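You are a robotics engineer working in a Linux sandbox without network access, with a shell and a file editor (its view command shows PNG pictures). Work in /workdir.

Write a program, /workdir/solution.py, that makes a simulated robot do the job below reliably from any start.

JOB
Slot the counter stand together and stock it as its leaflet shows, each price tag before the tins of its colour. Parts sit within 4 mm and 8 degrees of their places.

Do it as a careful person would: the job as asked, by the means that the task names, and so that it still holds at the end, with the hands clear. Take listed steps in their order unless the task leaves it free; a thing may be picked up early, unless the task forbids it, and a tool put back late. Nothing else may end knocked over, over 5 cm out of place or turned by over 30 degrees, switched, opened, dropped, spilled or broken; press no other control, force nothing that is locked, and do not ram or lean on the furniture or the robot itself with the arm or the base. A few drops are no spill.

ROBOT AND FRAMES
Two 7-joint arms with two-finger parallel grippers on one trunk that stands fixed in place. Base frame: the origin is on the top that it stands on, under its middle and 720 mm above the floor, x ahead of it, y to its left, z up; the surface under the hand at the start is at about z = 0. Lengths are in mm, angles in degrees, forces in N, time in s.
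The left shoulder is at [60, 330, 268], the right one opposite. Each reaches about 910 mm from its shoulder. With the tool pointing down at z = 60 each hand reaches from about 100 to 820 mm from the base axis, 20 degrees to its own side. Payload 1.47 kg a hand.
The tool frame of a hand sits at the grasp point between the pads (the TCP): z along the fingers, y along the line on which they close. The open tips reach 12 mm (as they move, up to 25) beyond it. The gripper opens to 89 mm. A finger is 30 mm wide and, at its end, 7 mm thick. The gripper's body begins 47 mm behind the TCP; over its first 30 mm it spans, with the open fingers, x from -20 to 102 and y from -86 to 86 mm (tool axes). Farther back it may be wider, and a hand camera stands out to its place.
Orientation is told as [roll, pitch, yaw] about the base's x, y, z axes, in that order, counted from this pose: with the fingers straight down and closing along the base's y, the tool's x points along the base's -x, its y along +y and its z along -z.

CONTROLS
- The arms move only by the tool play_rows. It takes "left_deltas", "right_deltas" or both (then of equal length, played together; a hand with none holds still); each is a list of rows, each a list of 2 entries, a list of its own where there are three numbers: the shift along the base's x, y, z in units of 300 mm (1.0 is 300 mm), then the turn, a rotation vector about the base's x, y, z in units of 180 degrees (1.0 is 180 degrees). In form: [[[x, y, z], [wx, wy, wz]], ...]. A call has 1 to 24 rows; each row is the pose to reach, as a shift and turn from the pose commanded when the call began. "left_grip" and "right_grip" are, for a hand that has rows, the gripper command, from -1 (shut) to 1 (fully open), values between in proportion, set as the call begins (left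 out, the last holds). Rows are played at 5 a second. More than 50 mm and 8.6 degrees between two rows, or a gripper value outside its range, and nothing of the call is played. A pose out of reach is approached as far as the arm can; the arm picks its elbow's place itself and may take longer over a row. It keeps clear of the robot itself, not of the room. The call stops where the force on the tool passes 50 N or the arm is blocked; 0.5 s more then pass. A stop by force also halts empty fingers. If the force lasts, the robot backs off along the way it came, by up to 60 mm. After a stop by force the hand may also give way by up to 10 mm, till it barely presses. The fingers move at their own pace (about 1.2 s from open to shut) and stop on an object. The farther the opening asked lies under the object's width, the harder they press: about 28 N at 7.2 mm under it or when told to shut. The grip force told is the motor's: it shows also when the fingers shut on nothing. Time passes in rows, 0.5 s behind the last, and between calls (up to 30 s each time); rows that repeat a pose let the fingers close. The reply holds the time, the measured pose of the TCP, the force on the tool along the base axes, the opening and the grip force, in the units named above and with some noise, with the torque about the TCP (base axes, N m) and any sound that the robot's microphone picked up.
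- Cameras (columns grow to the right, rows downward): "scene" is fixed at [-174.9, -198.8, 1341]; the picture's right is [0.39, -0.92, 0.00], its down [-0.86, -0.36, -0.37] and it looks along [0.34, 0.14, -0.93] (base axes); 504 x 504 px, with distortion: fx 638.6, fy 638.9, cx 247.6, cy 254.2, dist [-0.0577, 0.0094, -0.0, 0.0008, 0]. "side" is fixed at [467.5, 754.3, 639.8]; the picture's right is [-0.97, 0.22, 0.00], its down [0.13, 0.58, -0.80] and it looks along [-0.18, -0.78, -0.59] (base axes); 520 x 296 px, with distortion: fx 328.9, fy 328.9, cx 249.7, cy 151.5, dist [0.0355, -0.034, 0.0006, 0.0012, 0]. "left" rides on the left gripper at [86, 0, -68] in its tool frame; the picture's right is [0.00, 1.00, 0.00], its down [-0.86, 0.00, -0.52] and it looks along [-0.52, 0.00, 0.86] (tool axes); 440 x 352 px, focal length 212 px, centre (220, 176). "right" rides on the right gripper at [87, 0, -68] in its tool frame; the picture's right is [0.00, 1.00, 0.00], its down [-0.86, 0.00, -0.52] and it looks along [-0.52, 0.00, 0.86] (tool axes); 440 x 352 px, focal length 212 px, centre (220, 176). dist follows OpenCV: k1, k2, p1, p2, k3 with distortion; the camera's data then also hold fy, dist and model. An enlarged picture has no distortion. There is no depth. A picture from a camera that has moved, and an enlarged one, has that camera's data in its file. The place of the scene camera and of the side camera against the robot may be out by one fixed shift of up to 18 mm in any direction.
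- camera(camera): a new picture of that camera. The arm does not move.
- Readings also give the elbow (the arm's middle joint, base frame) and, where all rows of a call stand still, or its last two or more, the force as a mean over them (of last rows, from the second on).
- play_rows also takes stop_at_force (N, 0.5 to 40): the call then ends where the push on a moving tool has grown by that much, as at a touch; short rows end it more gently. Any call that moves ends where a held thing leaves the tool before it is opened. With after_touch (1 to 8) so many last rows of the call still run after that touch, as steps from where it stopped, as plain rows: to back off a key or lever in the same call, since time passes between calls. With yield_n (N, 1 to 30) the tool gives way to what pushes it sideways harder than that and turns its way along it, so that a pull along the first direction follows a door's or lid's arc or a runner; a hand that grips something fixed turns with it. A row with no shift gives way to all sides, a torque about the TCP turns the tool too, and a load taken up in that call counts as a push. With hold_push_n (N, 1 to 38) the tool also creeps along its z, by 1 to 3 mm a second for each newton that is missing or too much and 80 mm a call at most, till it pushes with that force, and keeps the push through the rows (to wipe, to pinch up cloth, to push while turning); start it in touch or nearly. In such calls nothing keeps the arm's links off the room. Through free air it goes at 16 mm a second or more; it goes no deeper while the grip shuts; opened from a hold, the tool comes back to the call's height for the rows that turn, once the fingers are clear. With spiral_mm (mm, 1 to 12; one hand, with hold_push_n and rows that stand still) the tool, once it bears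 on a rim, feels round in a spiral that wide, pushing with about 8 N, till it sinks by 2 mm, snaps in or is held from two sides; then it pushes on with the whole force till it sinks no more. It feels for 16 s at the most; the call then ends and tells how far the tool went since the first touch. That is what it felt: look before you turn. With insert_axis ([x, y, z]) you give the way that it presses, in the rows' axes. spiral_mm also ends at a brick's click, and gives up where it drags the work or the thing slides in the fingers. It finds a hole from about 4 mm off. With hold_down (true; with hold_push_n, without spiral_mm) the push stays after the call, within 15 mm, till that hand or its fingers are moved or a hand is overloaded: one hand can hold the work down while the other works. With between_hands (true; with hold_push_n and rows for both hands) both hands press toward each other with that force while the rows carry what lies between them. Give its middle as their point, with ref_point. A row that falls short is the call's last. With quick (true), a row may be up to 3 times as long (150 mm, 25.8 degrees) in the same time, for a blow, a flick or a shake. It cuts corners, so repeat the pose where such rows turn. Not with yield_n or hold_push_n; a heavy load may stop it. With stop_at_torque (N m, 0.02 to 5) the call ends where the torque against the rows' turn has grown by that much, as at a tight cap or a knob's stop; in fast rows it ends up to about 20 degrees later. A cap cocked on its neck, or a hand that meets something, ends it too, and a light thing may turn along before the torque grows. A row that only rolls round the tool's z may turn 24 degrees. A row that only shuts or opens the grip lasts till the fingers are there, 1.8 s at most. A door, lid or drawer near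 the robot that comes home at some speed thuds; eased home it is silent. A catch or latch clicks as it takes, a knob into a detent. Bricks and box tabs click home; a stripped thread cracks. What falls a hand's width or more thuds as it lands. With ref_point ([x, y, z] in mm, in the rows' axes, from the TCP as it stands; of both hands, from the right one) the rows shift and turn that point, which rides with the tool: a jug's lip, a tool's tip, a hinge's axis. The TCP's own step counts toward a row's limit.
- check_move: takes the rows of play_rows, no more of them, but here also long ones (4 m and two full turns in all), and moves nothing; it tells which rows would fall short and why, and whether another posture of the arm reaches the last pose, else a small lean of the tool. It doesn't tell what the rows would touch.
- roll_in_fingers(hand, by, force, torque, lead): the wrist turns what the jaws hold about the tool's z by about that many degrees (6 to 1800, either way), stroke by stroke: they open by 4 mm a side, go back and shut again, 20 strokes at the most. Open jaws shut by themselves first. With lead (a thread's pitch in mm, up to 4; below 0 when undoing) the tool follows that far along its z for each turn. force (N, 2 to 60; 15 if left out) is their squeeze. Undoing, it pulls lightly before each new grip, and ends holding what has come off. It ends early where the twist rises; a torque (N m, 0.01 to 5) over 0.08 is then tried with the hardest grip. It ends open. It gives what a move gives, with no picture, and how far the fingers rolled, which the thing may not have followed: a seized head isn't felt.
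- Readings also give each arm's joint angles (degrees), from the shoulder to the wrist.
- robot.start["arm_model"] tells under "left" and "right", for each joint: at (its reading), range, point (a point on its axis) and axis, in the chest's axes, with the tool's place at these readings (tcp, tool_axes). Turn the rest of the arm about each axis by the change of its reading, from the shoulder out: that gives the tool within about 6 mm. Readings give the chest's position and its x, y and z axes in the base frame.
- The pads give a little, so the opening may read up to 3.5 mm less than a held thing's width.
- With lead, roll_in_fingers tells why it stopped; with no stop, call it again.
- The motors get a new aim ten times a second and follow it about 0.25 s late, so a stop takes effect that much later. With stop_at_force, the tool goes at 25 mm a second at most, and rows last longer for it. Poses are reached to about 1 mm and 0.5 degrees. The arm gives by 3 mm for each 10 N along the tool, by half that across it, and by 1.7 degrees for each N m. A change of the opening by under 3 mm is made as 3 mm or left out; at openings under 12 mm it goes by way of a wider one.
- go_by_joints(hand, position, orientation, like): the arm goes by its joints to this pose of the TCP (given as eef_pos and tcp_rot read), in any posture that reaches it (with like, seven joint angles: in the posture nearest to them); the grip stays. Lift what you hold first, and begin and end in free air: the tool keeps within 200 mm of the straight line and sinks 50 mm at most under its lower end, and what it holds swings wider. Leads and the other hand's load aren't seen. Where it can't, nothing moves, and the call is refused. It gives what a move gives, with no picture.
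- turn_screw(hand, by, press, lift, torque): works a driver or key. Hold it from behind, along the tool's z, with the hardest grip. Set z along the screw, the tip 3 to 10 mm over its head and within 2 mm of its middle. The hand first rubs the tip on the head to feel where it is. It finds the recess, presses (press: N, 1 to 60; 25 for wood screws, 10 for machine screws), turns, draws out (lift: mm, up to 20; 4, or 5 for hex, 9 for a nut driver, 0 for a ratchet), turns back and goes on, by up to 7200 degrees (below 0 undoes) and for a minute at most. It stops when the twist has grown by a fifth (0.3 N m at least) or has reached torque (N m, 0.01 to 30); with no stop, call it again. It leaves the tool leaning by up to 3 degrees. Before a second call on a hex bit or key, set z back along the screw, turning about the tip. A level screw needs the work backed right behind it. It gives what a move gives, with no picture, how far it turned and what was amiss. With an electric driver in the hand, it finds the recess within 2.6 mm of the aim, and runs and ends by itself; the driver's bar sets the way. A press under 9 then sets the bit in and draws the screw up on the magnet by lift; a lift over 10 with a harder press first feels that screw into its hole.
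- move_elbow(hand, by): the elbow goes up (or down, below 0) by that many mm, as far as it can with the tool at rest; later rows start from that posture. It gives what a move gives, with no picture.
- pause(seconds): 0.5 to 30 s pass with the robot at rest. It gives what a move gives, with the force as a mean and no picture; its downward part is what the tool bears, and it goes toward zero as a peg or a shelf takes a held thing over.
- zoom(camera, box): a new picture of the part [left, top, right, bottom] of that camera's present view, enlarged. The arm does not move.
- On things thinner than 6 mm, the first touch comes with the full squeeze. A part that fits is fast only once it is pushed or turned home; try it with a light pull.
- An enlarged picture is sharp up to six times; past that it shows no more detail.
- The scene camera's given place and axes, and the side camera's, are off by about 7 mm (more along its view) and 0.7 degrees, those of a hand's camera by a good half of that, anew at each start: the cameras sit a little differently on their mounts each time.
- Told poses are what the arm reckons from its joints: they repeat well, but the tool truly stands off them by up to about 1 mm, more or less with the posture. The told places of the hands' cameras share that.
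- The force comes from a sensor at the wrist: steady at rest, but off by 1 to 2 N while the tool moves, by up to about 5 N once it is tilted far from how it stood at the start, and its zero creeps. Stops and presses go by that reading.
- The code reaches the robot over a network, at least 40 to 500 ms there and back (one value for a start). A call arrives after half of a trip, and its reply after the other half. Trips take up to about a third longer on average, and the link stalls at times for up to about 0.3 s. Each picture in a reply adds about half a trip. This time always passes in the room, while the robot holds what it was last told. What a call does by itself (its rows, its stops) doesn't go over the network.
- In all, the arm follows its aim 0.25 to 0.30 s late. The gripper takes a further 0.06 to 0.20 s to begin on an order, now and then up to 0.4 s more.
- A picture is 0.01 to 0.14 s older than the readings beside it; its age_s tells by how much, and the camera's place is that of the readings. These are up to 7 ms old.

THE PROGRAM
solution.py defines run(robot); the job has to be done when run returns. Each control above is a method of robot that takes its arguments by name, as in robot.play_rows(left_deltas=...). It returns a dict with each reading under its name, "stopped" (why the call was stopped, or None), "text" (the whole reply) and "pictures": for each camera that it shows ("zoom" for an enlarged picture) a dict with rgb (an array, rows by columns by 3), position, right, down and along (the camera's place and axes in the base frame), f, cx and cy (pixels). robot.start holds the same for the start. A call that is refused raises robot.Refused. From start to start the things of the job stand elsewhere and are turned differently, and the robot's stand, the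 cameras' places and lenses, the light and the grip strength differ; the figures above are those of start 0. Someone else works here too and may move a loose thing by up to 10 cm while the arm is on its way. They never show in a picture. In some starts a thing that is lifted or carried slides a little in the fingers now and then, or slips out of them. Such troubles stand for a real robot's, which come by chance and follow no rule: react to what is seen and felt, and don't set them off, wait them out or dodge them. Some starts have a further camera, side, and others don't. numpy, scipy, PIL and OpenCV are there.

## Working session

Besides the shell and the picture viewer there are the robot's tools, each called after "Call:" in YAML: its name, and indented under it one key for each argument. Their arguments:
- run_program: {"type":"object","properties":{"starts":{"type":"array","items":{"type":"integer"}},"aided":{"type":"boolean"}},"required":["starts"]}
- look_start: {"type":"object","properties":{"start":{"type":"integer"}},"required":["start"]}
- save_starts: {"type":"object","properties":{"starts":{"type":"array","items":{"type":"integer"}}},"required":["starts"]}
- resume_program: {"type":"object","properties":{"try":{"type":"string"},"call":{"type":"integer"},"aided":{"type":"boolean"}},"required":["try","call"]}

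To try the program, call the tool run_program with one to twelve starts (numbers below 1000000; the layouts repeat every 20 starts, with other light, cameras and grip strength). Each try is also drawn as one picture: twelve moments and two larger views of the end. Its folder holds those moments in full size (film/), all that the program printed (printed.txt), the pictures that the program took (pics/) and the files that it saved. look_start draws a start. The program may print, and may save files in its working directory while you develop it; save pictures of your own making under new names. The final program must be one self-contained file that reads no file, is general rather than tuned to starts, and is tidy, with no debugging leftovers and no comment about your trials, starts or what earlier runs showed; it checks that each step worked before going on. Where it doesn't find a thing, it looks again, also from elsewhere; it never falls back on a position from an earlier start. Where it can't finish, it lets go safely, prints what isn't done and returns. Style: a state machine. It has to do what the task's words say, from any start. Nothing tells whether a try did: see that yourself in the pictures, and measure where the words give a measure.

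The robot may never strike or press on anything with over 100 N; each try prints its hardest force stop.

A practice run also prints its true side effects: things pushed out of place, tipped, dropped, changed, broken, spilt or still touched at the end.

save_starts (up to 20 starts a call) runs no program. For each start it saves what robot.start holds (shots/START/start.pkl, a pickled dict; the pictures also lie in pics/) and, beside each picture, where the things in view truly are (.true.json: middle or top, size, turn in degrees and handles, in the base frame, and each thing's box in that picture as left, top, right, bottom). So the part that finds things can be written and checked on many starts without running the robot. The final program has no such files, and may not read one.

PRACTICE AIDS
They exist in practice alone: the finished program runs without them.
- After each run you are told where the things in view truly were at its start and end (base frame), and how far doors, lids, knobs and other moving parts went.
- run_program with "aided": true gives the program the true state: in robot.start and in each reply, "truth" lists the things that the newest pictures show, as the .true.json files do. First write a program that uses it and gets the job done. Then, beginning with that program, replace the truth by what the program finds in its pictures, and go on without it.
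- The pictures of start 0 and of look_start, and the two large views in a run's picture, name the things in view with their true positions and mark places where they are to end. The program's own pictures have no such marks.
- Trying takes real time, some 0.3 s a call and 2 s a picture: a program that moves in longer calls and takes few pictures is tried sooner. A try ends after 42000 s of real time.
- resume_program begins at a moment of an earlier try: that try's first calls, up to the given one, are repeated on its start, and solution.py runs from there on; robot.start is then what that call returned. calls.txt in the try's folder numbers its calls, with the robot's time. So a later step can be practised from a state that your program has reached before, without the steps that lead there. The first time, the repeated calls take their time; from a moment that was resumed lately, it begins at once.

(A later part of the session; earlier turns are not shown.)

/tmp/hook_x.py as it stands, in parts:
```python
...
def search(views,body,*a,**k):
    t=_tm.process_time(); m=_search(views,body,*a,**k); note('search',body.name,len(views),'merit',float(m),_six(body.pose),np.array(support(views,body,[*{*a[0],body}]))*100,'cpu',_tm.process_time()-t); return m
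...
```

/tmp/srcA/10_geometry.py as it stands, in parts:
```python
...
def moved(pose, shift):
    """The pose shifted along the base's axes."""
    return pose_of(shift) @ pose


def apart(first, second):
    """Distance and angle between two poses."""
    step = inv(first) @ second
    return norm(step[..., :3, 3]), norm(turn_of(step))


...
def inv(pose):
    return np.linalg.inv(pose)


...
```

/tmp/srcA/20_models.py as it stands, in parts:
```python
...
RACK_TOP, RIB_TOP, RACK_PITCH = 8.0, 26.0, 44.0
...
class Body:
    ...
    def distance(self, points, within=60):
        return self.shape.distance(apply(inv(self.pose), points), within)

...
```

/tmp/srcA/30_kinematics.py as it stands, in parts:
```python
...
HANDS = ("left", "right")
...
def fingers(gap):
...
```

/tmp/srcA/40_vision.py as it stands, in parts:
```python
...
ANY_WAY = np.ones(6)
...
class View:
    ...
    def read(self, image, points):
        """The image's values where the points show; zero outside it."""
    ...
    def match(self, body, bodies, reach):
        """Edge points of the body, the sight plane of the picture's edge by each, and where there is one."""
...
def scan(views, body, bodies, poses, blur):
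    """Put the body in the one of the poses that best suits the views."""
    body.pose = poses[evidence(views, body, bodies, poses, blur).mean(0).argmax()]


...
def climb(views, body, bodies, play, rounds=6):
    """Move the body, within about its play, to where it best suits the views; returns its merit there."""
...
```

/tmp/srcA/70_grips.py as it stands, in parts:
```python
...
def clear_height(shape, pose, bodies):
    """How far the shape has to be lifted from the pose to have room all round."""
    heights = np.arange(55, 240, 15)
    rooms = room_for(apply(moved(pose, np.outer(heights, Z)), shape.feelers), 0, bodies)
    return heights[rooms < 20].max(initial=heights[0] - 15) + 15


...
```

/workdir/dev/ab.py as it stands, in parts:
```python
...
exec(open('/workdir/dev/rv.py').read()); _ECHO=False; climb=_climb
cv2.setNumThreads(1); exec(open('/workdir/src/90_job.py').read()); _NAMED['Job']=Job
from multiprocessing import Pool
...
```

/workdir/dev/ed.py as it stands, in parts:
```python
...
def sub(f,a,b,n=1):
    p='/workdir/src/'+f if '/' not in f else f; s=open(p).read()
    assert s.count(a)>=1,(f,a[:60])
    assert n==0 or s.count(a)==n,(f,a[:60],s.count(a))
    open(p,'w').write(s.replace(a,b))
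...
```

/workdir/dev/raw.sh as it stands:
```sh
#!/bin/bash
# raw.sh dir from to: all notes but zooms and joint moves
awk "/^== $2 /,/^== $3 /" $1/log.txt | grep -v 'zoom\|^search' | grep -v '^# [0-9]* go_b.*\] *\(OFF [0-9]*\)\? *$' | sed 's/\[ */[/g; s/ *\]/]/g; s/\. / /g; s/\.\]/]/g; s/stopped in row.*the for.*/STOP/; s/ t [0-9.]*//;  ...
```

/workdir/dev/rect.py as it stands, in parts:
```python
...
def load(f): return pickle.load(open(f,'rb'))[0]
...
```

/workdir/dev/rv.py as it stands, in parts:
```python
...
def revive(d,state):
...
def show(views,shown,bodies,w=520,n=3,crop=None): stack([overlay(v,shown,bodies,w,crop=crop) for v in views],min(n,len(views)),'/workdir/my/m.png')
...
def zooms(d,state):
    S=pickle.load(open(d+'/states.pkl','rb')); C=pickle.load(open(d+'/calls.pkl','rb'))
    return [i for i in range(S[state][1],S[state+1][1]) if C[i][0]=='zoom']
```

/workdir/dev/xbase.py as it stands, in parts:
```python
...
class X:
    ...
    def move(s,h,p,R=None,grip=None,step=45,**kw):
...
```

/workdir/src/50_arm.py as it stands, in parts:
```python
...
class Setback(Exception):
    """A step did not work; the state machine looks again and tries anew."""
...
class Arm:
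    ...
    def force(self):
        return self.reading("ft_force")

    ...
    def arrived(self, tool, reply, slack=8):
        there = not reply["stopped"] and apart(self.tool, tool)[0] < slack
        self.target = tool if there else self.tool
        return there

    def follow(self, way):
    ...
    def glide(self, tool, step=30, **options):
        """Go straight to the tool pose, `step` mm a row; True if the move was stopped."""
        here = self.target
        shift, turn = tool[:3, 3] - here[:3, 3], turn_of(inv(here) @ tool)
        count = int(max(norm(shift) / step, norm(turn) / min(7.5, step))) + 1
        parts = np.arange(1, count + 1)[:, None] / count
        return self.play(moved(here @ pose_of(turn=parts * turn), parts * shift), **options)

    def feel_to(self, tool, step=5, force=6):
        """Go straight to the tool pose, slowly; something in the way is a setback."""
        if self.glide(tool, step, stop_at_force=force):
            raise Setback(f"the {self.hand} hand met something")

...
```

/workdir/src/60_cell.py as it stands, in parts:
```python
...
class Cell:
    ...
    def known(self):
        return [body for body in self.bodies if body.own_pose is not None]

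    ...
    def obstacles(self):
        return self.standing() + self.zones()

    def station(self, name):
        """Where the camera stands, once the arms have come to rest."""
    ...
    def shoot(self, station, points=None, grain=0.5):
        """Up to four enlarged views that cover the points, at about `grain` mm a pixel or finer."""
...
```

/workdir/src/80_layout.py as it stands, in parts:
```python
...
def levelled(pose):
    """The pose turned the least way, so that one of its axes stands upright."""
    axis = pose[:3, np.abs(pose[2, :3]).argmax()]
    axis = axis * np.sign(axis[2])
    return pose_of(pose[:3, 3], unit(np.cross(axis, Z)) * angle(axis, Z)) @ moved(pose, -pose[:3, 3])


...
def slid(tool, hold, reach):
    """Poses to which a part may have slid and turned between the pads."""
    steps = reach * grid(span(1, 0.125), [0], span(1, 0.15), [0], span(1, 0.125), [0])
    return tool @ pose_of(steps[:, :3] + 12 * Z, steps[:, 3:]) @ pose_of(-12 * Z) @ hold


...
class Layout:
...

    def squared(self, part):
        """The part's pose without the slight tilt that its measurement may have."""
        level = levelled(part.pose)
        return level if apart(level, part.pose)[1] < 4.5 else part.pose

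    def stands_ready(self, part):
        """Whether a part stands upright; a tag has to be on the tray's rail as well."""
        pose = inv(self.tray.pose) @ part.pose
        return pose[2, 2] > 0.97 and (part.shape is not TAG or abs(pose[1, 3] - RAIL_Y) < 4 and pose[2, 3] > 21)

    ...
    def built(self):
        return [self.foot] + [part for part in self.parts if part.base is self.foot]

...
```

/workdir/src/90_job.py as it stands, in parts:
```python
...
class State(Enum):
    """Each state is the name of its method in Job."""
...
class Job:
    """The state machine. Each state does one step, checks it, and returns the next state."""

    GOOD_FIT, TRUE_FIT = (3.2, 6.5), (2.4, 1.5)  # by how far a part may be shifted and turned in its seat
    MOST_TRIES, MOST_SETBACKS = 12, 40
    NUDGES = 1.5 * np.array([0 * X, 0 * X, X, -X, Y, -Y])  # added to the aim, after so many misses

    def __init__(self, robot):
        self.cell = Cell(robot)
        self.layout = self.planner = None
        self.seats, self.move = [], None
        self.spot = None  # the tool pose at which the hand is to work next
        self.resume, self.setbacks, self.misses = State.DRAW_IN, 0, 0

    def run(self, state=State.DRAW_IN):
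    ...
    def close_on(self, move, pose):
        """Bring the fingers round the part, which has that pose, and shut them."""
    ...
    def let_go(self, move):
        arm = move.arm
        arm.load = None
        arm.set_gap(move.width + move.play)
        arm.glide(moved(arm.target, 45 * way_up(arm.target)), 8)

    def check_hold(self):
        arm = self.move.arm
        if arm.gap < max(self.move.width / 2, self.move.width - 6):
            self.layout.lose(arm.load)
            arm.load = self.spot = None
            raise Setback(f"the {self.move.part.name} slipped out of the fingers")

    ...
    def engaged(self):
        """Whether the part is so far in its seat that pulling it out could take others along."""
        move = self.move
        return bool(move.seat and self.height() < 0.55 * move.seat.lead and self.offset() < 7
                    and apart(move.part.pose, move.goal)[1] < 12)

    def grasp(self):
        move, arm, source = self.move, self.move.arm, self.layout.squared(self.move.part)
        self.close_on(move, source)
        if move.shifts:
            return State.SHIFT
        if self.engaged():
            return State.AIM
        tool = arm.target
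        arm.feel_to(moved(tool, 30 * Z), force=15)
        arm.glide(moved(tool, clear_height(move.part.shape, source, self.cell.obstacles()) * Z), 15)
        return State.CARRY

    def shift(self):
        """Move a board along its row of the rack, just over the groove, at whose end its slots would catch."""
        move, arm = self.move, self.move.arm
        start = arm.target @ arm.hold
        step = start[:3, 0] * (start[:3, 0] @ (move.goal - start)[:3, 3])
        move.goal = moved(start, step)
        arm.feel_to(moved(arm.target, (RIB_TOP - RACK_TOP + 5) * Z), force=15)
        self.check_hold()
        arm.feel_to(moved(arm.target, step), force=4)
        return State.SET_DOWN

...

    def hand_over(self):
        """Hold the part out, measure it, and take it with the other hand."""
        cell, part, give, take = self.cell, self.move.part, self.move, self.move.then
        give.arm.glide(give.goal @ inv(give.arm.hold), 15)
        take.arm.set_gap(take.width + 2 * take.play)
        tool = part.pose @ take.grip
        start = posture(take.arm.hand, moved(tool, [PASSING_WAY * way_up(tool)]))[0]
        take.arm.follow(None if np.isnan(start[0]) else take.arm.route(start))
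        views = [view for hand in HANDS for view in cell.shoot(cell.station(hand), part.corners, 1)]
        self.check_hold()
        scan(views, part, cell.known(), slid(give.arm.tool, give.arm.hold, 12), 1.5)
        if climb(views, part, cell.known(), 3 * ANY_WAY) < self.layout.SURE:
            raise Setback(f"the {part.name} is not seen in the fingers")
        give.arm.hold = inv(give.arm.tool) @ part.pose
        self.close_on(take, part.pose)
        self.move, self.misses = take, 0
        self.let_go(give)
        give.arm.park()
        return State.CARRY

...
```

```bash
cd /workdir && cat > /tmp/a.py <<'E'
exec(open('/workdir/dev/rv.py').read())
d='runs/051_start108'
C=pickle.load(open(d+'/calls.pkl','rb'))
print(C[257][2]['text'][:400]); print(C[257][2]['stopped'])
job,cell,lay,V=revive(d,36)
z=zooms(d,35); print(z)
vs=[V[i] for i in z]
show(vs,[job.move.part]+lay.built(),cell.known(),w=700,n=2)
E
python3 /tmp/a.py; dev/raw.sh runs/051_start108 42 70 | cut -c1-110
```

```text
time_s: 464.7
left_eef_pos: [372.8, -105.5, 235.1]
left_tcp_rot: [1.0, -18.2, -97.6]
left_ft_force: [-2.8, -2.8, 22.5]
left_ft_torque: [0.05, 0.3, 0.14]
left_finger_gap: 5.2
left_gripper_force: 26.7
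left_joint angles: [46.8, 3.5, 3.3, 116.1, 16.8, 48.4, 122.8]
left_elbow: [106.1, 277.0, 557.0]
right_eef_pos: [182.4, -150.5, 337.8]
right_tcp_rot: [-52.5, 37.9, 122.0]
right_ft_force: [-0.3, 0.4, 0.2
None
[244, 246]
== 42 lower header board
# 263 l [374 -102.2 235.6] [0 -19.6 -97.4] F [-2 -10 12.7] gap 5.20 
# 264 l [374.6 -101.4 235.7] [-0.1 -20 -97.3] F [-2.7 -7.6 16.7] gap 5.20 
# 265 l [373.9 -101.3 235.1] [0.4 -20.5 -97.3] F [-0.9 -8.2 22] gap 5.20 
# 266 l [374.1 -102.6 231.6] [0.5 -21.4 -97.3] F [-2.1 -5.7 31.2] gap 5.20 
== 43 ease_off header board
# 267 l [373.2 -102.5 231.7] [0.6 -21.3 -97.3] F [-1.1 -10 20.7] gap 5.20 
== 44 aim header board
 gauge header board 0.53 2
hold err [-16.2 0.8 7 0.5 23.1 -0.1]
== 45 lower header board
# 272 l [375.9 -101.5 230.3] [-0.3 -22.8 -97.3] F [-3 -12.8 29.3] gap 5.20 
# 273 l [376 -101.4 230.1] [-0.3 -22.7 -97.3] F [-4.3 -11.9 33.4] gap 5.20 
# 274 l [375 -100.9 228.8] [0.2 -22 -97.5] F [-2.7 -12.1 37.8] gap 5.20 
# 275 l [374.9 -99.8 224.4] [-0.2 -19.9 -97.2] F [-1.3 1.2 0.9] gap 5.20 STOP
== 46 ease_off header board
# 276 l [374.5 -100.8 231.5] [-0.2 -19.9 -97.3] F [-1.2 0.3 -3.3] gap 5.20 
== 47 aim header board
 gauge header board 0.54 2
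hold err [-10.3 0.5 12.2 -0 21.7 -0.4]
== 48 lower header board
# 281 l [375.3 -96.7 231.6] [-0.1 -21.7 -97.2] F [-1.9 0.6 -3.2] gap 5.20 
# 282 l [375.7 -97.8 224.8] [-0.1 -22.2 -97.1] F [-1.8 -1.1 3.6] gap 5.20 
# 283 l [374.5 -96.3 222.7] [0.5 -22.7 -97.1] F [0.2 2 7.5] gap 5.20 
# 284 l [376.1 -95.1 221] [0.5 -23.2 -97.3] F [-2.3 9 20.3] gap 5.20 
== 49 press header board
# 285 l [375.2 -97.2 186.6] [0.5 -20.4 -97.5] F [-1.6 0.4 13.5] gap 5.20 
depth -3.14
== 50 ease_off header board
!! SETBACK the header board did not go home
== 51 recover header board
== 52 release header board
# 286 l [375.2 -96.9 186.5] [0.5 -20.2 -97.5] F [0.3 0.6 0.1] gap 12.70 
# 287 l [373.3 -95.9 223.5] [0.2 -22.3 -97.3] F [-0.1 0.8 -0.3] gap 12.70 
== 53 check header board
 gauge header board 0.44 2
sits header board False [-4 -1.9 2.4 -1.3 -2 0.3]
# 300 l [372.7 -96.5 283.6] [0.2 -22.3 -97.3] F [0.1 0.3 -0.1] gap 12.70 
== 54 inspect 
 gauge side board 0.61 8
sits side board False [0.4 3 0.6 -1.6 0.7 0.6]
 gauge side board 0.73 8
sits side board False [0.6 3 1.7 -0.6 0.6 0.7]
 gauge header board 0.56 8
sits header board False [-4.9 3.3 3.4 -1.1 -1.4 0.1]
 gauge side board 0.60 6
sits side board False [0.6 2.6 0.8 -2 0.7 0.4]
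 gauge side board 0.77 6
sits side board False [1 2.6 1.9 -1.2 0.7 0.6]
 gauge header board 0.78 6
sits header board False [-4.1 3.9 2.9 -1.3 -1.4 -0.1]
== 55 choose 
MOVE side board left cost 33 [321.8 6.7 69.7 -2.1 0.7 -7.2] -> side board grip [11 0 17.8 0 -10 0]
== 56 reach side board
 follow board rack 0.09 [-0.5 1.9 -0 0 0 0.4] [20 73 38]
== 57 choose 
 follow stand foot 0.31 [-1.3 -0.2 0 -0 0 -0] [39 50 159]
 follow tray 0.31 [0.6 -1.3 0 0 0 -0.6] [45 38 51]
MOVE side board left cost 34 [321.9 7.3 71.2 -4.4 -1.7 -7.7] -> side board grip [11 0 17.8 0 -10 0]
== 58 reach side board
 confirm side board 0.62 [-0.7 -0.2 0 -0.5 -0.3 -0.4] [87 84 41]
== 59 grasp side board
# 410 l [331.7 11 134.2] [-4.9 -11.9 -7.4] F [0.2 0.5 0] gap 12.70 
# 411 l [331.8 7 89.4] [-4.9 -11.9 -7.4] F [0.2 0.3 0.4] gap 12.70 
# 412 l [331.9 7.4 89.4] [-4 -11.9 -7.2] F [0 0.4 0.6] gap 5.20 
== 60 aim side board
 gauge side board 0.41 2
hold err [0.3 -0.2 -1.6 -0.1 2.7 -0.3]
== 61 lower side board
# 423 l [330.9 4.1 89.4] [0 -12.6 -7.3] F [-0.2 1.8 0.2] gap 4.80 
== 62 press side board
# 424 l [330.7 3.8 88.7] [0 -12.8 -7.4] F [-0.3 1.3 0] gap 4.80 STOP
depth 0.01
== 63 release side board
# 425 l [330.7 3.8 88.6] [0 -12.8 -7.4] F [0.2 0.6 -0.1] gap 12.70 
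# 426 l [330.8 4.2 133.9] [0 -12.8 -7.4] F [0.1 0.2 0.1] gap 12.70 
== 64 check side board
 gauge side board 0.51 2
sits side board True [0.2 0 -0.2 -0.3 -0.1 -0.2]
# 431 l [330.9 5 153.7] [0 -12.8 -7.4] F [0.1 0.7 0] gap 12.70 
== 65 choose 
MOVE side board right cost 33 [294.4 -201.8 69.2 -2.4 1.1 -7.9] -> side board grip [11 0 17.8 0 -10 0]
== 66 reach side board
# 432 r [269.5 -150.4 275.2] [-27 -18.8 117] F [0.3 -0.1 0] gap 12.70 
 confirm side board 0.77 [0.2 -2 -0.6 1 0.1 -0.2] [95 99 36]
== 67 grasp side board
# 442 r [304.6 -205.5 131.8] [-0.1 -9.9 -8.1] F [-0.2 0.1 -0.3] gap 12.70 
# 443 r [305 -205.5 86.6] [-0.1 -9.9 -8.1] F [0.4 -0.1 -0.3] gap 12.70 
# 444 r [305 -205.5 86.5] [-0.1 -9.9 -7.9] F [0.2 -0.4 0] gap 5.20 
== 68 aim side board
 gauge side board 0.70 2
hold err [-0.1 -0.3 2.2 0.2 0.3 0.4]
== 69 lower side board
# 454 r [304.8 -205 86.2] [-0.4 -10 -7.9] F [-0.2 0.8 -0.1] gap 5.20 
== 70 press side board
```

View /workdir/my/m.png

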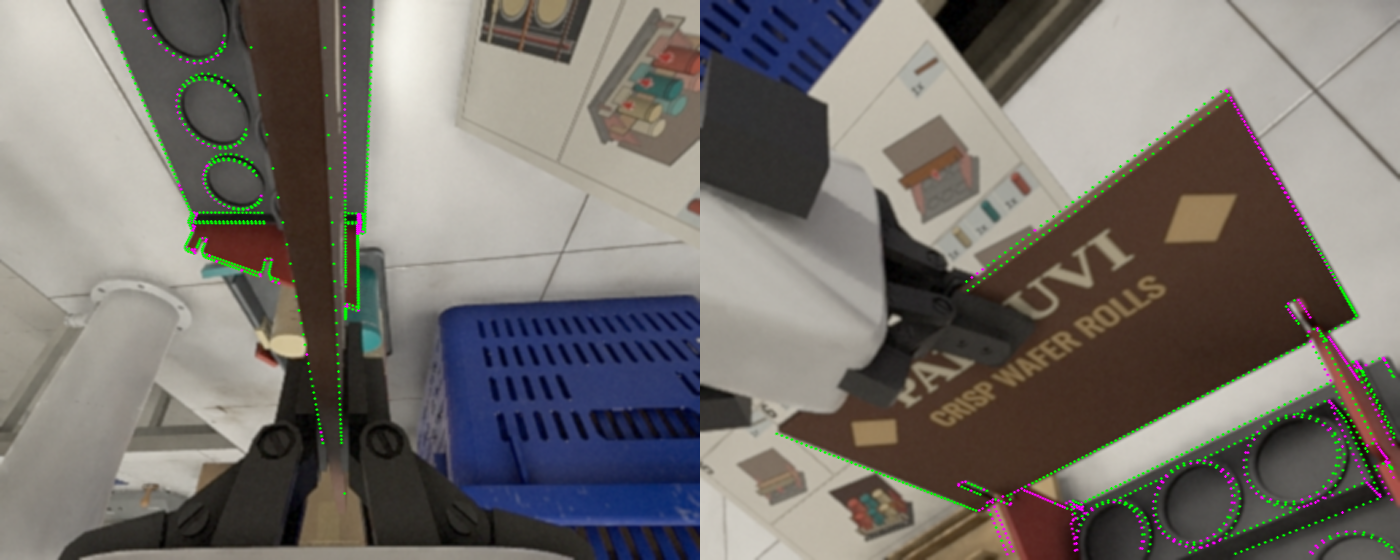

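```bash
cd /workdir && cat > /tmp/a.py <<'E'
import glob,re,numpy as np,collections
R=collections.defaultdict(list)
for f in sorted(glob.glob('runs/0[2-5]*/log.txt')):
    L=open(f).read().split('\n'); 
    for i,l in enumerate(L):
        m=re.match(r'== (\d+) grasp t [\d.]+ (.*)',l)
        if m:
            F=[];j=i+1
            while j<len(L) and not L[j].startswith('=='):
                k=re.search(r'F \[([^\]]*)\] gap ([\d.]+)',L[j])
                if k: F.append([float(x) for x in k.group(1).split()]+[float(k.group(2))])
                j+=1
            if len(F)==5:
                F=np.array(F); n=m.group(2).split(); n=n[1] if n[1]!='board' else n[0]
                R[n].append((round(F[1,2]-F[3,2],1),round(F[1,2]-F[4,2],1),f[5:-8],m.group(1)))
for n,v in R.items():
    a=np.array([x[:2] for x in v]); print(n,len(v),np.percentile(a[:,0],[5,50,95]).round(1),sorted(v)[-4:])
E
python3 /tmp/a.py; grep -h "^  confirm .* board" runs/04[4-9]*/log.txt runs/05*/log.txt | sed 's/\[ */[/' | tr -s ' ' | awk '{t=$8; if (t<0) t=-t; if (t>1.5) print}' | head -30
```

```text
side 56 [0.1 0.5 0.9] [(np.float64(0.9), np.float64(0.1), '021_start23', '21'), (np.float64(0.9), np.float64(0.9), '036_start45', '5'), (np.float64(0.9), np.float64(0.9), '036_start51', '5'), (np.float64(1.0), np.float64(0.6), '036_start41', '5')]
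header 28 [0.9 1.2 2.4] [(np.float64(1.7), np.float64(1.6), '021_start20', '30'), (np.float64(1.7), np.float64(1.9), '049_start96', '36'), (np.float64(2.8), np.float64(1.0), '051_start108', '75'), (np.float64(4.4), np.float64(4.7), '051_start108', '30')]
middle 27 [0.2 0.5 0.9] [(np.float64(0.8), np.float64(0.8), '036_start41', '108'), (np.float64(0.8), np.float64(0.9), '040_start95', '39'), (np.float64(0.9), np.float64(0.4), '036_start45', '39'), (np.float64(1.0), np.float64(0.8), '021_start23', '39')]
front 25 [0.  0.4 0.7] [(np.float64(0.5), np.float64(0.8), '033_start51', '51'), (np.float64(0.6), np.float64(0.7), '050_start112', '51'), (np.float64(0.7), np.float64(1.2), '036_start51', '51'), (np.float64(0.8), np.float64(0.4), '049_start97', '51')]
tag 90 [-0.1  0.2  0.6] [(np.float64(0.6), np.float64(0.5), '038_start87', '88'), (np.float64(0.6), np.float64(0.6), '038_start87', '63'), (np.float64(0.7), np.float64(0.5), '049_start98', '79'), (np.float64(0.8), np.float64(1.8), '033_start47', '89')]
tin 161 [0.6 0.9 1.3] [(np.float64(1.4), np.float64(1.2), '021_start23', '124'), (np.float64(1.4), np.float64(1.2), '039_start88', '151'), (np.float64(1.5), np.float64(0.9), '049_start98', '133'), (np.float64(1.5), np.float64(1.3), '051_start108', '200')]
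 confirm header board 0.56 [2.3 1.5 0.3 1.6 -0.2 -0.1] [91 84 26]
 confirm header board 0.58 [2. -2.4 -0.3 -2.2 0.3 0.2] [93 69 23]
 confirm header board 0.59 [-1.3 -3.6 -1.1 -2.4 -0.3 -0.1] [91 80 25]
 confirm header board 0.57 [-4. 3.3 0.9 1.6 -0.3 -0.2] [82 88 28]
 confirm middle board 0.62 [-2.8 -0.6 -1.4 -1.6 0.1 0.4] [94 72 51]
 confirm header board 0.48 [-0.7 -2.2 -0.6 -1.7 -0. -0.1] [98 44 24]
```

```bash
cd /workdir && cat > /tmp/e.py <<'E'
exec(open('/workdir/dev/ed.py').read())
sub('50_arm.py','''        there = not reply["stopped"] and apart(self.tool, tool)[0] < slack
        self.target = tool if there else self.tool
        return there
''','''        self.target = self.tool if reply["stopped"] else tool
        return not reply["stopped"] and apart(self.tool, tool)[0] < slack
''')
sub('80_layout.py','''    def squared(self, part):
        """The part's pose without the slight tilt that its measurement may have."""
        level = levelled(part.pose)
        return level if apart(level, part.pose)[1] < 4.5 else part.pose
''','''    def squared(self, part, grip):
        """The part's pose, turned about the grip, without the slight tilt that its measurement may have."""
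        level = levelled(part.pose)
        if apart(level, part.pose)[1] > 4.5 and not self.in_rack(part):
            return part.pose
        return moved(level, (part.pose @ grip - level @ grip)[:3, 3])

    def in_rack(self, part):
        return part in self.boards and self.stands_ready(part) and self.rack.distance(part.place * [[1, 1, 0]])[0] < 1
''')
sub('90_job.py','''        move, arm, source = self.move, self.move.arm, self.layout.squared(self.move.part)
        self.close_on(move, source)
        if move.shifts:
            return State.SHIFT
        if self.engaged():
            return State.AIM
        tool = arm.target
        arm.feel_to(moved(tool, 30 * Z), force=15)
        arm.glide(moved(tool, clear_height(move.part.shape, source, self.cell.obstacles()) * Z), 15)
        return State.CARRY
''','''        move, arm, source = self.move, self.move.arm, self.layout.squared(self.move.part, self.move.grip)
        self.close_on(move, source)
        if self.engaged():
            return State.AIM
        tool, idle, racked = arm.target, arm.force[2], self.layout.in_rack(move.part)
        arm.feel_to(moved(tool, self.FIRST_LIFT * Z), force=15)
        self.check_hold()
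        if racked and idle - arm.force[2] > self.HEAVY:
            arm.glide(tool, 3, stop_at_force=8)
            self.let_go(move)
            raise Setback(f"the rack hangs on the {move.part.name}")
        if move.shifts:
            return State.SHIFT
        arm.glide(moved(tool, clear_height(move.part.shape, source, self.cell.obstacles()) * Z), 15)
        return State.CARRY
''')
sub('90_job.py','''        move.goal = moved(start, step)
        arm.feel_to(moved(arm.target, (RIB_TOP - RACK_TOP + 5) * Z), force=15)
        self.check_hold()
''','''        move.goal = moved(start, step - self.FIRST_LIFT * Z)
''')
sub('90_job.py','''    MOST_TRIES, MOST_SETBACKS = 12, 40
''','''    MOST_TRIES, MOST_SETBACKS = 12, 40
    FIRST_LIFT, HEAVY = RIB_TOP - RACK_TOP + 6, 3  # just out of a groove; more newtons than any part weighs
''')
sub('90_job.py','''        views = [view for hand in HANDS for view in cell.shoot(cell.station(hand), part.corners, 1)]
        self.check_hold()
        scan(views, part, cell.known(), slid(give.arm.tool, give.arm.hold, 12), 1.5)
        if climb(views, part, cell.known(), 3 * ANY_WAY) < self.layout.SURE:
            raise Setback(f"the {part.name} is not seen in the fingers")
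        give.arm.hold = inv(give.arm.tool) @ part.pose
''','''        self.measure_hold(cell.station(take.arm.hand), 12)
''')
sub('90_job.py','''    def hand_over(self):
''','''    def measure_hold(self, station, reach):
        """Learn from the station and the hand's own camera how the part sits in the fingers."""
        cell, arm, part = self.cell, self.move.arm, self.move.part
        views = cell.shoot(station, part.corners, 1) + cell.shoot(cell.station(arm.hand), part.corners, 1)
        self.check_hold()
        scan(views, part, cell.known(), slid(arm.tool, arm.hold, reach), 1.5)
        if climb(views, part, cell.known(), 3 * ANY_WAY) < self.layout.SURE:
            raise Setback(f"the {part.name} is not seen in the fingers")
        arm.hold = inv(arm.tool) @ part.pose

    def hand_over(self):
''')
E
python3 /tmp/e.py; cat dev/ed.py; cat src/40_vision.py
```

```text
import sys
def sub(f,a,b,n=1):
    p='/workdir/src/'+f if '/' not in f else f; s=open(p).read()
    assert s.count(a)>=1,(f,a[:60])
    assert n==0 or s.count(a)==n,(f,a[:60],s.count(a))
    open(p,'w').write(s.replace(a,b))
def between(f,a,b,new):
    p='/workdir/src/'+f if '/' not in f else f; s=open(p).read(); assert s.count(a)==1,(f,a,s.count(a)); i=s.index(a); j=s.index(b,i+len(a)) if b else len(s)
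    open(p,'w').write(s[:i]+new+s[j:])
# ------------------------------------------------------------------ vision

# Under white light: log(red / green) and log(blue / green), the share of both that is
# left in glare, and the greatest brightness against the table's.
COLOURS = {"strawberry": (0.95, -0.17, 0.3, 2), "pandan": (-1.2, -0.03, 0.17, 2), "vanilla": (0.12, -0.38, 0.6, 2),
           "red": (1.4, -0.2, 0.3, 1), "brown": (0.45, -0.25, 0.6, 0.6), "orange": (0.62, -1.0, 0.65, 2),
           "cream": (0.14, -0.32, 0.45, 2), "wood": (0.27, -0.6, 0.65, 1.2), "grey": (0, 0, 0.65, 0.55),
           "blue": (-0.2, 1.1, 0.5, 1), "paper": (0.02, -0.1, 0.65, 2)}
RIVALS = {"cream": (0.2, -0.33)}  # the tint of lit wood comes near that colour
ANY_WAY = np.ones(6)
ANY_TURN = pose_of(turn=Rotation.random(600, 0).as_rotvec(degrees=True))


def told_pose(picture):
    return frame(picture["position"], picture["down"], picture["along"])


class Camera:
    """A camera; `pose` is how it truly sits against its told place."""

    def __init__(self, name, picture):
        self.name, self.pose, self.cast = name, np.eye(4), np.zeros(2)
        self.whole = View(Station(self, told_pose(picture)), picture)
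        self.balance(self.whole)

    def balance(self, view):
        """Learn the colour cast from the bright, pale parts of a wide view."""
        pale = (view.brightness > 0.6) & (norm(view.chroma) < 0.4)
        if pale.any():
            self.cast = np.median(view.chroma[pale], axis=0)


class Station:
    """Where a camera stood for one or more views, and what parts of the robot were in the way."""

    def __init__(self, camera, pose, screens=()):
        self.camera, self.pose, self.screens = camera, pose, list(screens)


class View:
    """A picture, and how things in the model show in it."""

    def __init__(self, station, picture):
        self.station, self.camera = station, station.camera
        self.focal, self.centre = picture["f"], np.array([picture["cx"], picture["cy"]]) - 0.5
        self.rgb = cv2.GaussianBlur(np.asarray(picture["rgb"], np.float32), (0, 0), 0.7)
        self.size = np.array(self.rgb.shape[1::-1])
        self.maps, self.edge_maps = {}, {}

    @property
    def eye(self):
        return self.station.pose @ self.camera.pose

    def pixels(self, points):
        local = apply(inv(self.eye), points.reshape(-1, 3)).reshape(points.shape)
        return self.centre + local[..., :2] * (self.focal / np.maximum(local[..., 2:], 1))

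    def rays(self, pixels):
        """Directions through the pixels, in the camera's axes."""
        return np.column_stack([(pixels - self.centre) / self.focal, np.ones(len(pixels))])

    def pixel_size(self, points):
        return np.maximum(apply(inv(self.eye), points)[..., 2], 20) / self.focal

    def read(self, image, points):
        """The image's values where the points show; zero outside it."""
        back = inv(self.eye)
        across, down, depth = back[:3, :3] @ points.reshape(-1, 3).T + back[:3, 3:]
        scale = self.focal / np.maximum(depth, 1)
        column, row = across * scale + self.centre[0] + 0.5, down * scale + self.centre[1] + 0.5
        inside = np.flatnonzero((column > 0) & (column < self.size[0]) & (row > 0) & (row < self.size[1]))
        values = np.zeros(depth.shape + image.shape[2:], np.float32)
        values[inside] = image[row[inside].astype(int), column[inside].astype(int)]
        return values.reshape(points.shape[:-1] + image.shape[2:])

    def sees(self, points, bodies, own=None):
        pixels = self.pixels(points)
        seen = ((pixels > 3) & (pixels < self.size - 4)).all(-1)
        for body in [*bodies, *self.station.screens]:
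            if seen.any():
                seen[seen] = ~body.hides(self.eye[:3, 3], points[seen], -0.3 if body is own else 1.2)
        return seen

    # colours

    @cached_property
    def chroma(self):
        logs = np.log(self.rgb + 6)
        return logs[..., ::2] - logs[..., 1:2]

    @cached_property
    def brightness(self):
        return self.rgb.max(-1) / max(np.percentile(self.rgb[::4, ::4].max(-1), 90), 1)

    def off_tint(self, tint, palest):
        """For each pixel, how far it is from that tint, be it paler or deeper; 1 is the usual spread."""
        chroma = self.chroma - self.camera.cast
        depth = np.clip(chroma @ tint / max(np.dot(tint, tint), 1e-6), palest, 2.2)
        return norm(chroma - depth[..., None] * tint) / (0.07 + 0.17 * depth * max(norm(tint), 0.3))

    def likeness(self, colour):
        """For each pixel, from 0 to 1, how well it has that colour, in light or in shade."""
        if colour not in self.maps:
            *tint, palest, brightest = COLOURS[colour]
            likeness = (self.brightness < brightest) / (1 + self.off_tint(tint, palest) ** 4)
            if colour in RIVALS:
                likeness *= 1 - 0.8 / (1 + (2.5 * self.off_tint(RIVALS[colour], 1)) ** 4)
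            self.maps[colour] = np.float32(likeness)
        return self.maps[colour]

    def beside(self, colour):
        """For each pixel, how much an edge there speaks for a thing of that colour."""
        if ("beside", colour) not in self.maps:
            near = cv2.dilate(cv2.blur(self.likeness(colour), (3, 3)), np.ones((7, 7)))
            self.maps["beside", colour] = np.minimum(0.3 + near, 1)
        return self.maps["beside", colour]

    # edges

    @cached_property
    def slopes(self):
        """The squared colour gradient, with its direction as a doubled angle, against the grain."""
        across, down = cv2.Sobel(self.rgb, -1, 1, 0) / 8, cv2.Sobel(self.rgb, -1, 0, 1) / 8
        slopes = np.dstack([(across**2 - down**2).sum(-1), 2 * (across * down).sum(-1)])
        return slopes / np.float32(np.clip(8 * np.percentile(norm(slopes[::3, ::3]), 35), 0.8, 12))

    @cached_property
    def crests(self):
        power = norm(self.slopes)
        return self.slopes * ((power / (cv2.dilate(power, np.ones((3, 3))) + 1e-6)) ** 3 / (power + 2))[..., None]

    def edge_map(self, colour, blur):
        """Thin edges by that colour, with their directions, spread over about `blur` pixels."""
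        blur = 1.5 ** max(round(np.log(blur) / np.log(1.5)), 0)
        if (colour, blur) not in self.edge_maps:
            self.edge_maps = {key: edges for key, edges in self.edge_maps.items() if key[0] == colour}
            spread = cv2.GaussianBlur(self.crests * self.beside(colour)[..., None], (0, 0), blur) * np.float32(1.8 * blur)
            self.edge_maps[colour, blur] = np.float16(spread / np.maximum(norm(spread), 1)[..., None])
        return self.edge_maps[colour, blur]

    def outline(self, body, bodies):
        """The body's edge points in sight, their directions (camera axes) and normals in the picture."""
        into_view = inv(self.eye) @ body.pose
        dots, ways = body.shape.edges(inv(into_view)[:3, 3])
        ways = ways @ into_view[:3, :3].T
        planes = np.cross(unit(apply(into_view, dots)), ways)
        kept = (norm(planes) > 0.2) & self.sees(apply(body.pose, dots), bodies, body)
        return dots[kept], ways[kept], unit(planes[kept, :2])

    def match(self, body, bodies, reach):
        """Edge points of the body, the sight plane of the picture's edge by each, and where there is one."""
        dots, ways, normals = self.outline(body, bodies)
        if not len(dots):
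            return dots, ways, np.zeros(0, bool)
        points = apply(body.pose, dots)
        pixels, reach = self.pixels(points), np.clip(reach / self.pixel_size(points), 1.5, 40)[:, None]
        steps = span(np.ceil(reach.max()) + 1, 1)
        spots = np.float32(pixels[:, None] + steps[:, None] * normals[:, None])
        slopes = cv2.remap(self.slopes, spots, None, cv2.INTER_CUBIC)
        strength = np.sqrt(np.maximum(2 * (slopes * doubled(normals)[:, None]).sum(-1) - norm(slopes), 0))
        before, at, after = strength[:, :-2], strength[:, 1:-1], strength[:, 2:]
        offsets = steps[1:-1] + 0.5 * (after - before) / np.maximum(2 * at - before - after, 1e-6)
        merit = ((at >= before) & (at > after) & (at > 1) & (np.abs(offsets) < reach)) * at / (at + 2)
        merit *= cv2.remap(self.beside(body.colour), spots[:, 1:-1], None, cv2.INTER_LINEAR)
        merit /= 1 + 2 * (offsets / reach) ** 2
        offset = np.take_along_axis(offsets, merit.argmax(-1)[:, None], -1)
        return dots, unit(np.cross(self.rays(pixels + offset * normals), ways)), merit.max(-1) > 0


def doubled(normals):
    return np.stack([normals[..., 0] ** 2 - normals[..., 1] ** 2, 2 * normals[..., 0] * normals[..., 1]], -1)


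def thinned(count, most):
    """Indices of at most so many of `count` items, evenly spread."""
    return np.linspace(0, count - 1, min(count, most)).astype(int)


def best_of(results):
    """The (merit, pose) with the highest merit."""
    return max(results, key=lambda result: result[0])


def leverage(pose, points, normals):
    """How far a shift or turn of the pose, in its own axes, moves the points along the normals."""
    moments = np.radians(np.cross(points - pose[:3, 3], normals))
    return np.hstack([normals @ pose[:3, :3], moments @ pose[:3, :3]])


def fit(views, shown, bodies, play, reaches=(2.5, 1.5, 1, 0.7)):
    """Move things until the edges of the `shown` bodies lie on those in the views.

    `play` gives, for each body, view or camera that may move, how far it may well
    be off in each of its own six directions. Returns the same for what doubt is left.
    """
    things = list(play)
    starts, scale = [thing.pose for thing in things], np.concatenate([play[thing] for thing in things])
    state = np.zeros(len(scale))
    for reach in reaches:
        matches = [(view, body, *view.match(body, bodies, reach)) for view in views for body in shown]
        for _ in range(4):
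            stiffness, pull = np.eye(len(state)), -state
            for view, body, dots, planes, found in matches:
                points, normals = apply(body.pose, dots[found]), planes[found] @ view.eye[:3, :3].T
                misses, grain = ((points - view.eye[:3, 3]) * normals).sum(-1), view.pixel_size(points)
                rows = np.zeros((len(points), len(things), 6))
                for index, thing in enumerate(things):
                    if thing is (body if body in play else body.base):
                        rows[:, index] = leverage(thing.pose, points, normals)
                    elif thing in (view.station, view.camera):
                        rows[:, index] = -leverage(view.eye, points, normals)
                rows = rows.reshape(len(points), len(state)) * scale
                weights = (1 + (misses / np.maximum(0.6 * reach, grain)) ** 2) ** -2 / (0.5 + 2 * grain**2)
                stiffness, pull = stiffness + rows.T * weights @ rows, pull - rows.T @ (weights * misses)
            state = state + np.linalg.solve(stiffness, pull)
            for thing, start, step in zip(things, starts, (state * scale).reshape(-1, 6)):
                thing.pose = start @ pose_of(step[:3], step[3:])
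    return dict(zip(things, (np.sqrt(np.diag(inv(stiffness))) * scale).reshape(-1, 6)))


def evidence(views, body, bodies, poses, blur):
    """How well the edges, and how well the colour, bear out each of the poses near the body's own."""
    total, weight = np.zeros((2, len(poses))), 0.1
    for view in views:
        dots, _, normals = view.outline(body, bodies)
        skin = body.shape.skin[view.sees(apply(body.pose, body.shape.skin), bodies, body)]
        if len(dots) and len(skin):
            some, share = thinned(len(dots), 200), min(4 * len(dots) / len(body.shape.dots), 1)
            edges = view.edge_map(body.colour, blur / view.pixel_size(body.place))
            edges = view.read(edges, apply(poses, dots[some]))
            colour = view.read(view.likeness(body.colour), apply(poses, skin[thinned(len(skin), 80)]))
            total += share * np.array([(edges * doubled(normals[some])).sum(-1).mean(-1), colour.mean(-1)])
            weight += share
    return total / weight


def merit_of(views, body, bodies):
    """From 0 to 1, how plainly the views show the body where the model has it."""
    return np.sqrt(max(evidence(views, body, bodies, body.pose[None], 0.6).prod(), 0))


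def upside_down(views, tin, bodies):
    """Whether the model has the tin's coloured lid where the views show its bare bottom."""
    votes = 0
    for view, end in itertools.product(views, (-1, 1)):
        points = apply(tin.pose, circle(0, 0, end * TIN_HEIGHT / 2, TIN_RADIUS / 2))
        if angle(view.eye[:3, 3] - points[0], end * tin.pose[:3, 2]) < 75:
            votes += end * (view.read(view.likeness(tin.colour), points[view.sees(points, bodies, tin)]) - 0.2).sum()
    return votes < -2


def share_in_sight(views, body, bodies):
    return sum(len(view.outline(body, bodies)[0]) for view in views) / len(body.shape.dots)


def scan(views, body, bodies, poses, blur):
    """Put the body in the one of the poses that best suits the views."""
    body.pose = poses[evidence(views, body, bodies, poses, blur).mean(0).argmax()]


def shunt(views, board, bodies, play):
    """Shift a board along its length if its ends and slots show there; its long edges fit anywhere."""
    start, shifts = board.pose, span(100, 1)
    views = [view for view in views if abs(unit(view.eye[:3, 3] - board.place) @ start[:3, 1]) > 0.25]
    edges = evidence(views, board, bodies, start @ pose_of(np.outer(shifts, X)), 0.7)[0]
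    peaks = edges[4:-4] - np.maximum(edges[:-8], edges[8:])
    shift = shifts[4 + peaks.argmax()]
    if peaks.max() > 0.012 and abs(shift) > 1.5:
        before = merit_of(views, board, bodies)
        board.pose = start @ pose_of(shift * X)
        fit(views, [board], bodies, {board: play / 2}, (2, 1))
        if merit_of(views, board, bodies) < before + 0.01:
            board.pose = start


def climb(views, body, bodies, play, rounds=6):
    """Move the body, within about its play, to where it best suits the views; returns its merit there."""
    chance, size = np.random.default_rng(0), norm(body.shape.high - body.shape.low) / 2
    start, state = body.pose, np.zeros(6)
    for turn in range(rounds):
        states = state + chance.normal(size=(300, 6)) * np.linspace(0, 1, 300)[:, None] ** 0.6 * 0.62**turn
        poses = start @ pose_of(*np.split(states * play, 2, axis=1))
        blur = max(0.3 * 0.62**turn * max(*play[:3], size * np.radians(max(play[3:]))), 0.5)
        best = (evidence(views, body, bodies, poses, blur).mean(0) - 0.002 * (states**2) @ (play > 0)).argmax()
        body.pose, state = poses[best], states[best]
    fit(views, [body], bodies, {body: play / 2}, (2, 1))
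    if body.shape in CROSS.values():
        shunt(views, body, bodies, play)
    return merit_of(views, body, bodies)


def open_pixels(view, body, bodies, height):
    """1 for each pixel where the body could show at that height, and not be taken for a like one."""
    others = [other for other in bodies if other is not body]
    alike = [other for other in others if other.colour and (other.shape is not RACK or body.shape in (TIN, TAG))
             and norm(np.subtract(COLOURS[other.colour], COLOURS[body.colour])[:2]) < 0.5
             and (other.colour == "grey") == (body.colour == "grey")]
    columns, rows = (np.arange(1.5, size, 4) for size in view.size)
    eye, rays = view.eye[:3, 3], view.rays(grid(rows, columns)[:, ::-1]) @ view.eye[:3, :3].T
    rays *= (height - eye[2]) / np.minimum(rays[:, 2:], -0.1)
    free = view.sees(eye + rays, others)
    for other in alike:
        free &= ~other.hides(eye, eye + 2 * rays, 2)
    return cv2.resize(np.float32(free).reshape(len(rows), -1), tuple(view.size), interpolation=cv2.INTER_NEAREST)


def search(views, body, bodies, places, turns, play, tries=4, sunk=5):
    """Put the body where it best suits the views, from among the places and turns; returns its merit.

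    It may seem to be `sunk` so far into the table or into other things.
    """
    shape, chance, others = body.shape, np.random.default_rng(0), [other for other in bodies if other is not body]
    marks, some = shape.skin[thinned(len(shape.skin), 40)], thinned(len(shape.dots), 90)
    masks = [open_pixels(view, body, bodies, places[:, 2].mean() + 2) for view in views]
    maps = [np.dstack([mask * view.likeness(body.colour), mask]) for view, mask in zip(views, masks)]

    def coloured(points):
        hits, counts = sum(view.read(image, points).mean(-2) for view, image in zip(views, maps)).T
        return hits / (counts + 0.5)

    def buried(poses):
        points = apply(poses, marks)
        return (np.min([points[..., 2], *(other.distance(points, 0) for other in others)], 0) < -sunk).mean(-1)

    def rated(poses):
        dots, ends = apply(poses, shape.dots[some]), apply(poses, shape.dots[some] + shape.ways[some])
        hits = counts = 0
        for view, mask in zip(views, masks):
            edges = view.edge_map(body.colour, 0.35 * max(play[:3]) / view.pixel_size(dots[0, 0])) * mask[..., None]
            hits -= (view.read(edges, dots) * doubled(unit(view.pixels(ends) - view.pixels(dots)))).sum(-1).mean(-1)
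            counts += view.read(mask, dots).mean(-1)
        return coloured(apply(poses, marks)) + 1.5 * hits / (counts + 0.5) - 3 * buried(poses)

    cloud = chance.permutation(apply(turns, marks).reshape(-1, 3))[:32]
    places = places[np.argsort(-coloured(places[:, None] + 0.8 * cloud))[:max(16000 // len(turns), 100)]]
    poses = (pose_of(places)[:, None] @ turns).reshape(-1, 4, 4)
    poses = poses[np.argsort(-coloured(apply(poses, marks)))[:5000]]
    scores, results = rated(poses), []
    for turn, count in enumerate((300, 200, 150, 100, 60, 40, 30, 20) if turns is ANY_TURN else ()):
        steps = chance.normal(size=(count, 3000 // count, 6)) * play * 0.85**turn
        steps[:, 0] = 0
        poses = poses[np.argsort(-scores)[:count], None] @ pose_of(steps[..., :3], steps[..., 3:])
        scores = rated(poses.reshape(-1, 4, 4)).reshape(count, -1)
        poses, scores = poses[range(count), scores.argmax(-1)], scores.max(-1)
    spots, sidesteps = apply(poses, marks), pose_of(play[:3] * grid(span(4, 0.4), span(3, 0.4), [0]))
    for last in [False] * tries + [True]:
        body.pose = best_of(results)[1] if last else poses[scores.argmax()]
        if last:
            scan(views, body, [*others, body], body.pose @ sidesteps, 0.3 * play[1])
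        scores[norm(spots - spots[scores.argmax()]).mean(-1) < 2 * max(play[:3])] = -1
        merit = climb(views, body, [*others, body], play) - 2 * buried(body.pose)
        taken = any(other.colour == body.colour and other.distance(body.place[None])[0] < 3 for other in others)
        results.append((0 if taken else merit, body.pose))
    merit, body.pose = best_of(results)
    return merit


def read_plan_view(views, leaflet, bodies, poses):
    """Put the leaflet where its picture from above shows best; returns the flavours' order and a score."""
    def spots(xs, ys):
        return apply(poses @ PLAN_VIEW, PLAN_SCALE * grid(xs, ys, [0]))

    discs, dark = spots((-RING_X, 0, RING_X), (-RING_Y, RING_Y)), spots((-93, -31, 31, 93), (-78, -48, 18, 48, 80))
    tints, darkness, weight = 0, 0, 0.3
    for view in views:
        seen = view.read(open_pixels(view, leaflet, bodies, 45), discs).min(-1)
        likeness = np.dstack([cv2.blur(view.likeness(flavour), (3, 3)) for flavour in FLAVOURS])
        tints = tints + seen[:, None, None] * view.read(likeness, discs)
        darkness = darkness + seen * (view.read(view.brightness, dark) < 0.5).mean(-1)
        weight = weight + seen
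    columns = (tints / weight[:, None, None]).reshape(-1, 3, 2, 3).min(2)
    orders = list(itertools.permutations(range(3)))
    scores = np.array([(columns[:, range(3), order].prod(-1) * darkness / weight) ** 0.25 for order in orders])
    order, best = np.unravel_index(scores.argmax(), scores.shape)
    leaflet.pose = poses[best]
    return [FLAVOURS[index] for index in orders[order]], scores.max()
```

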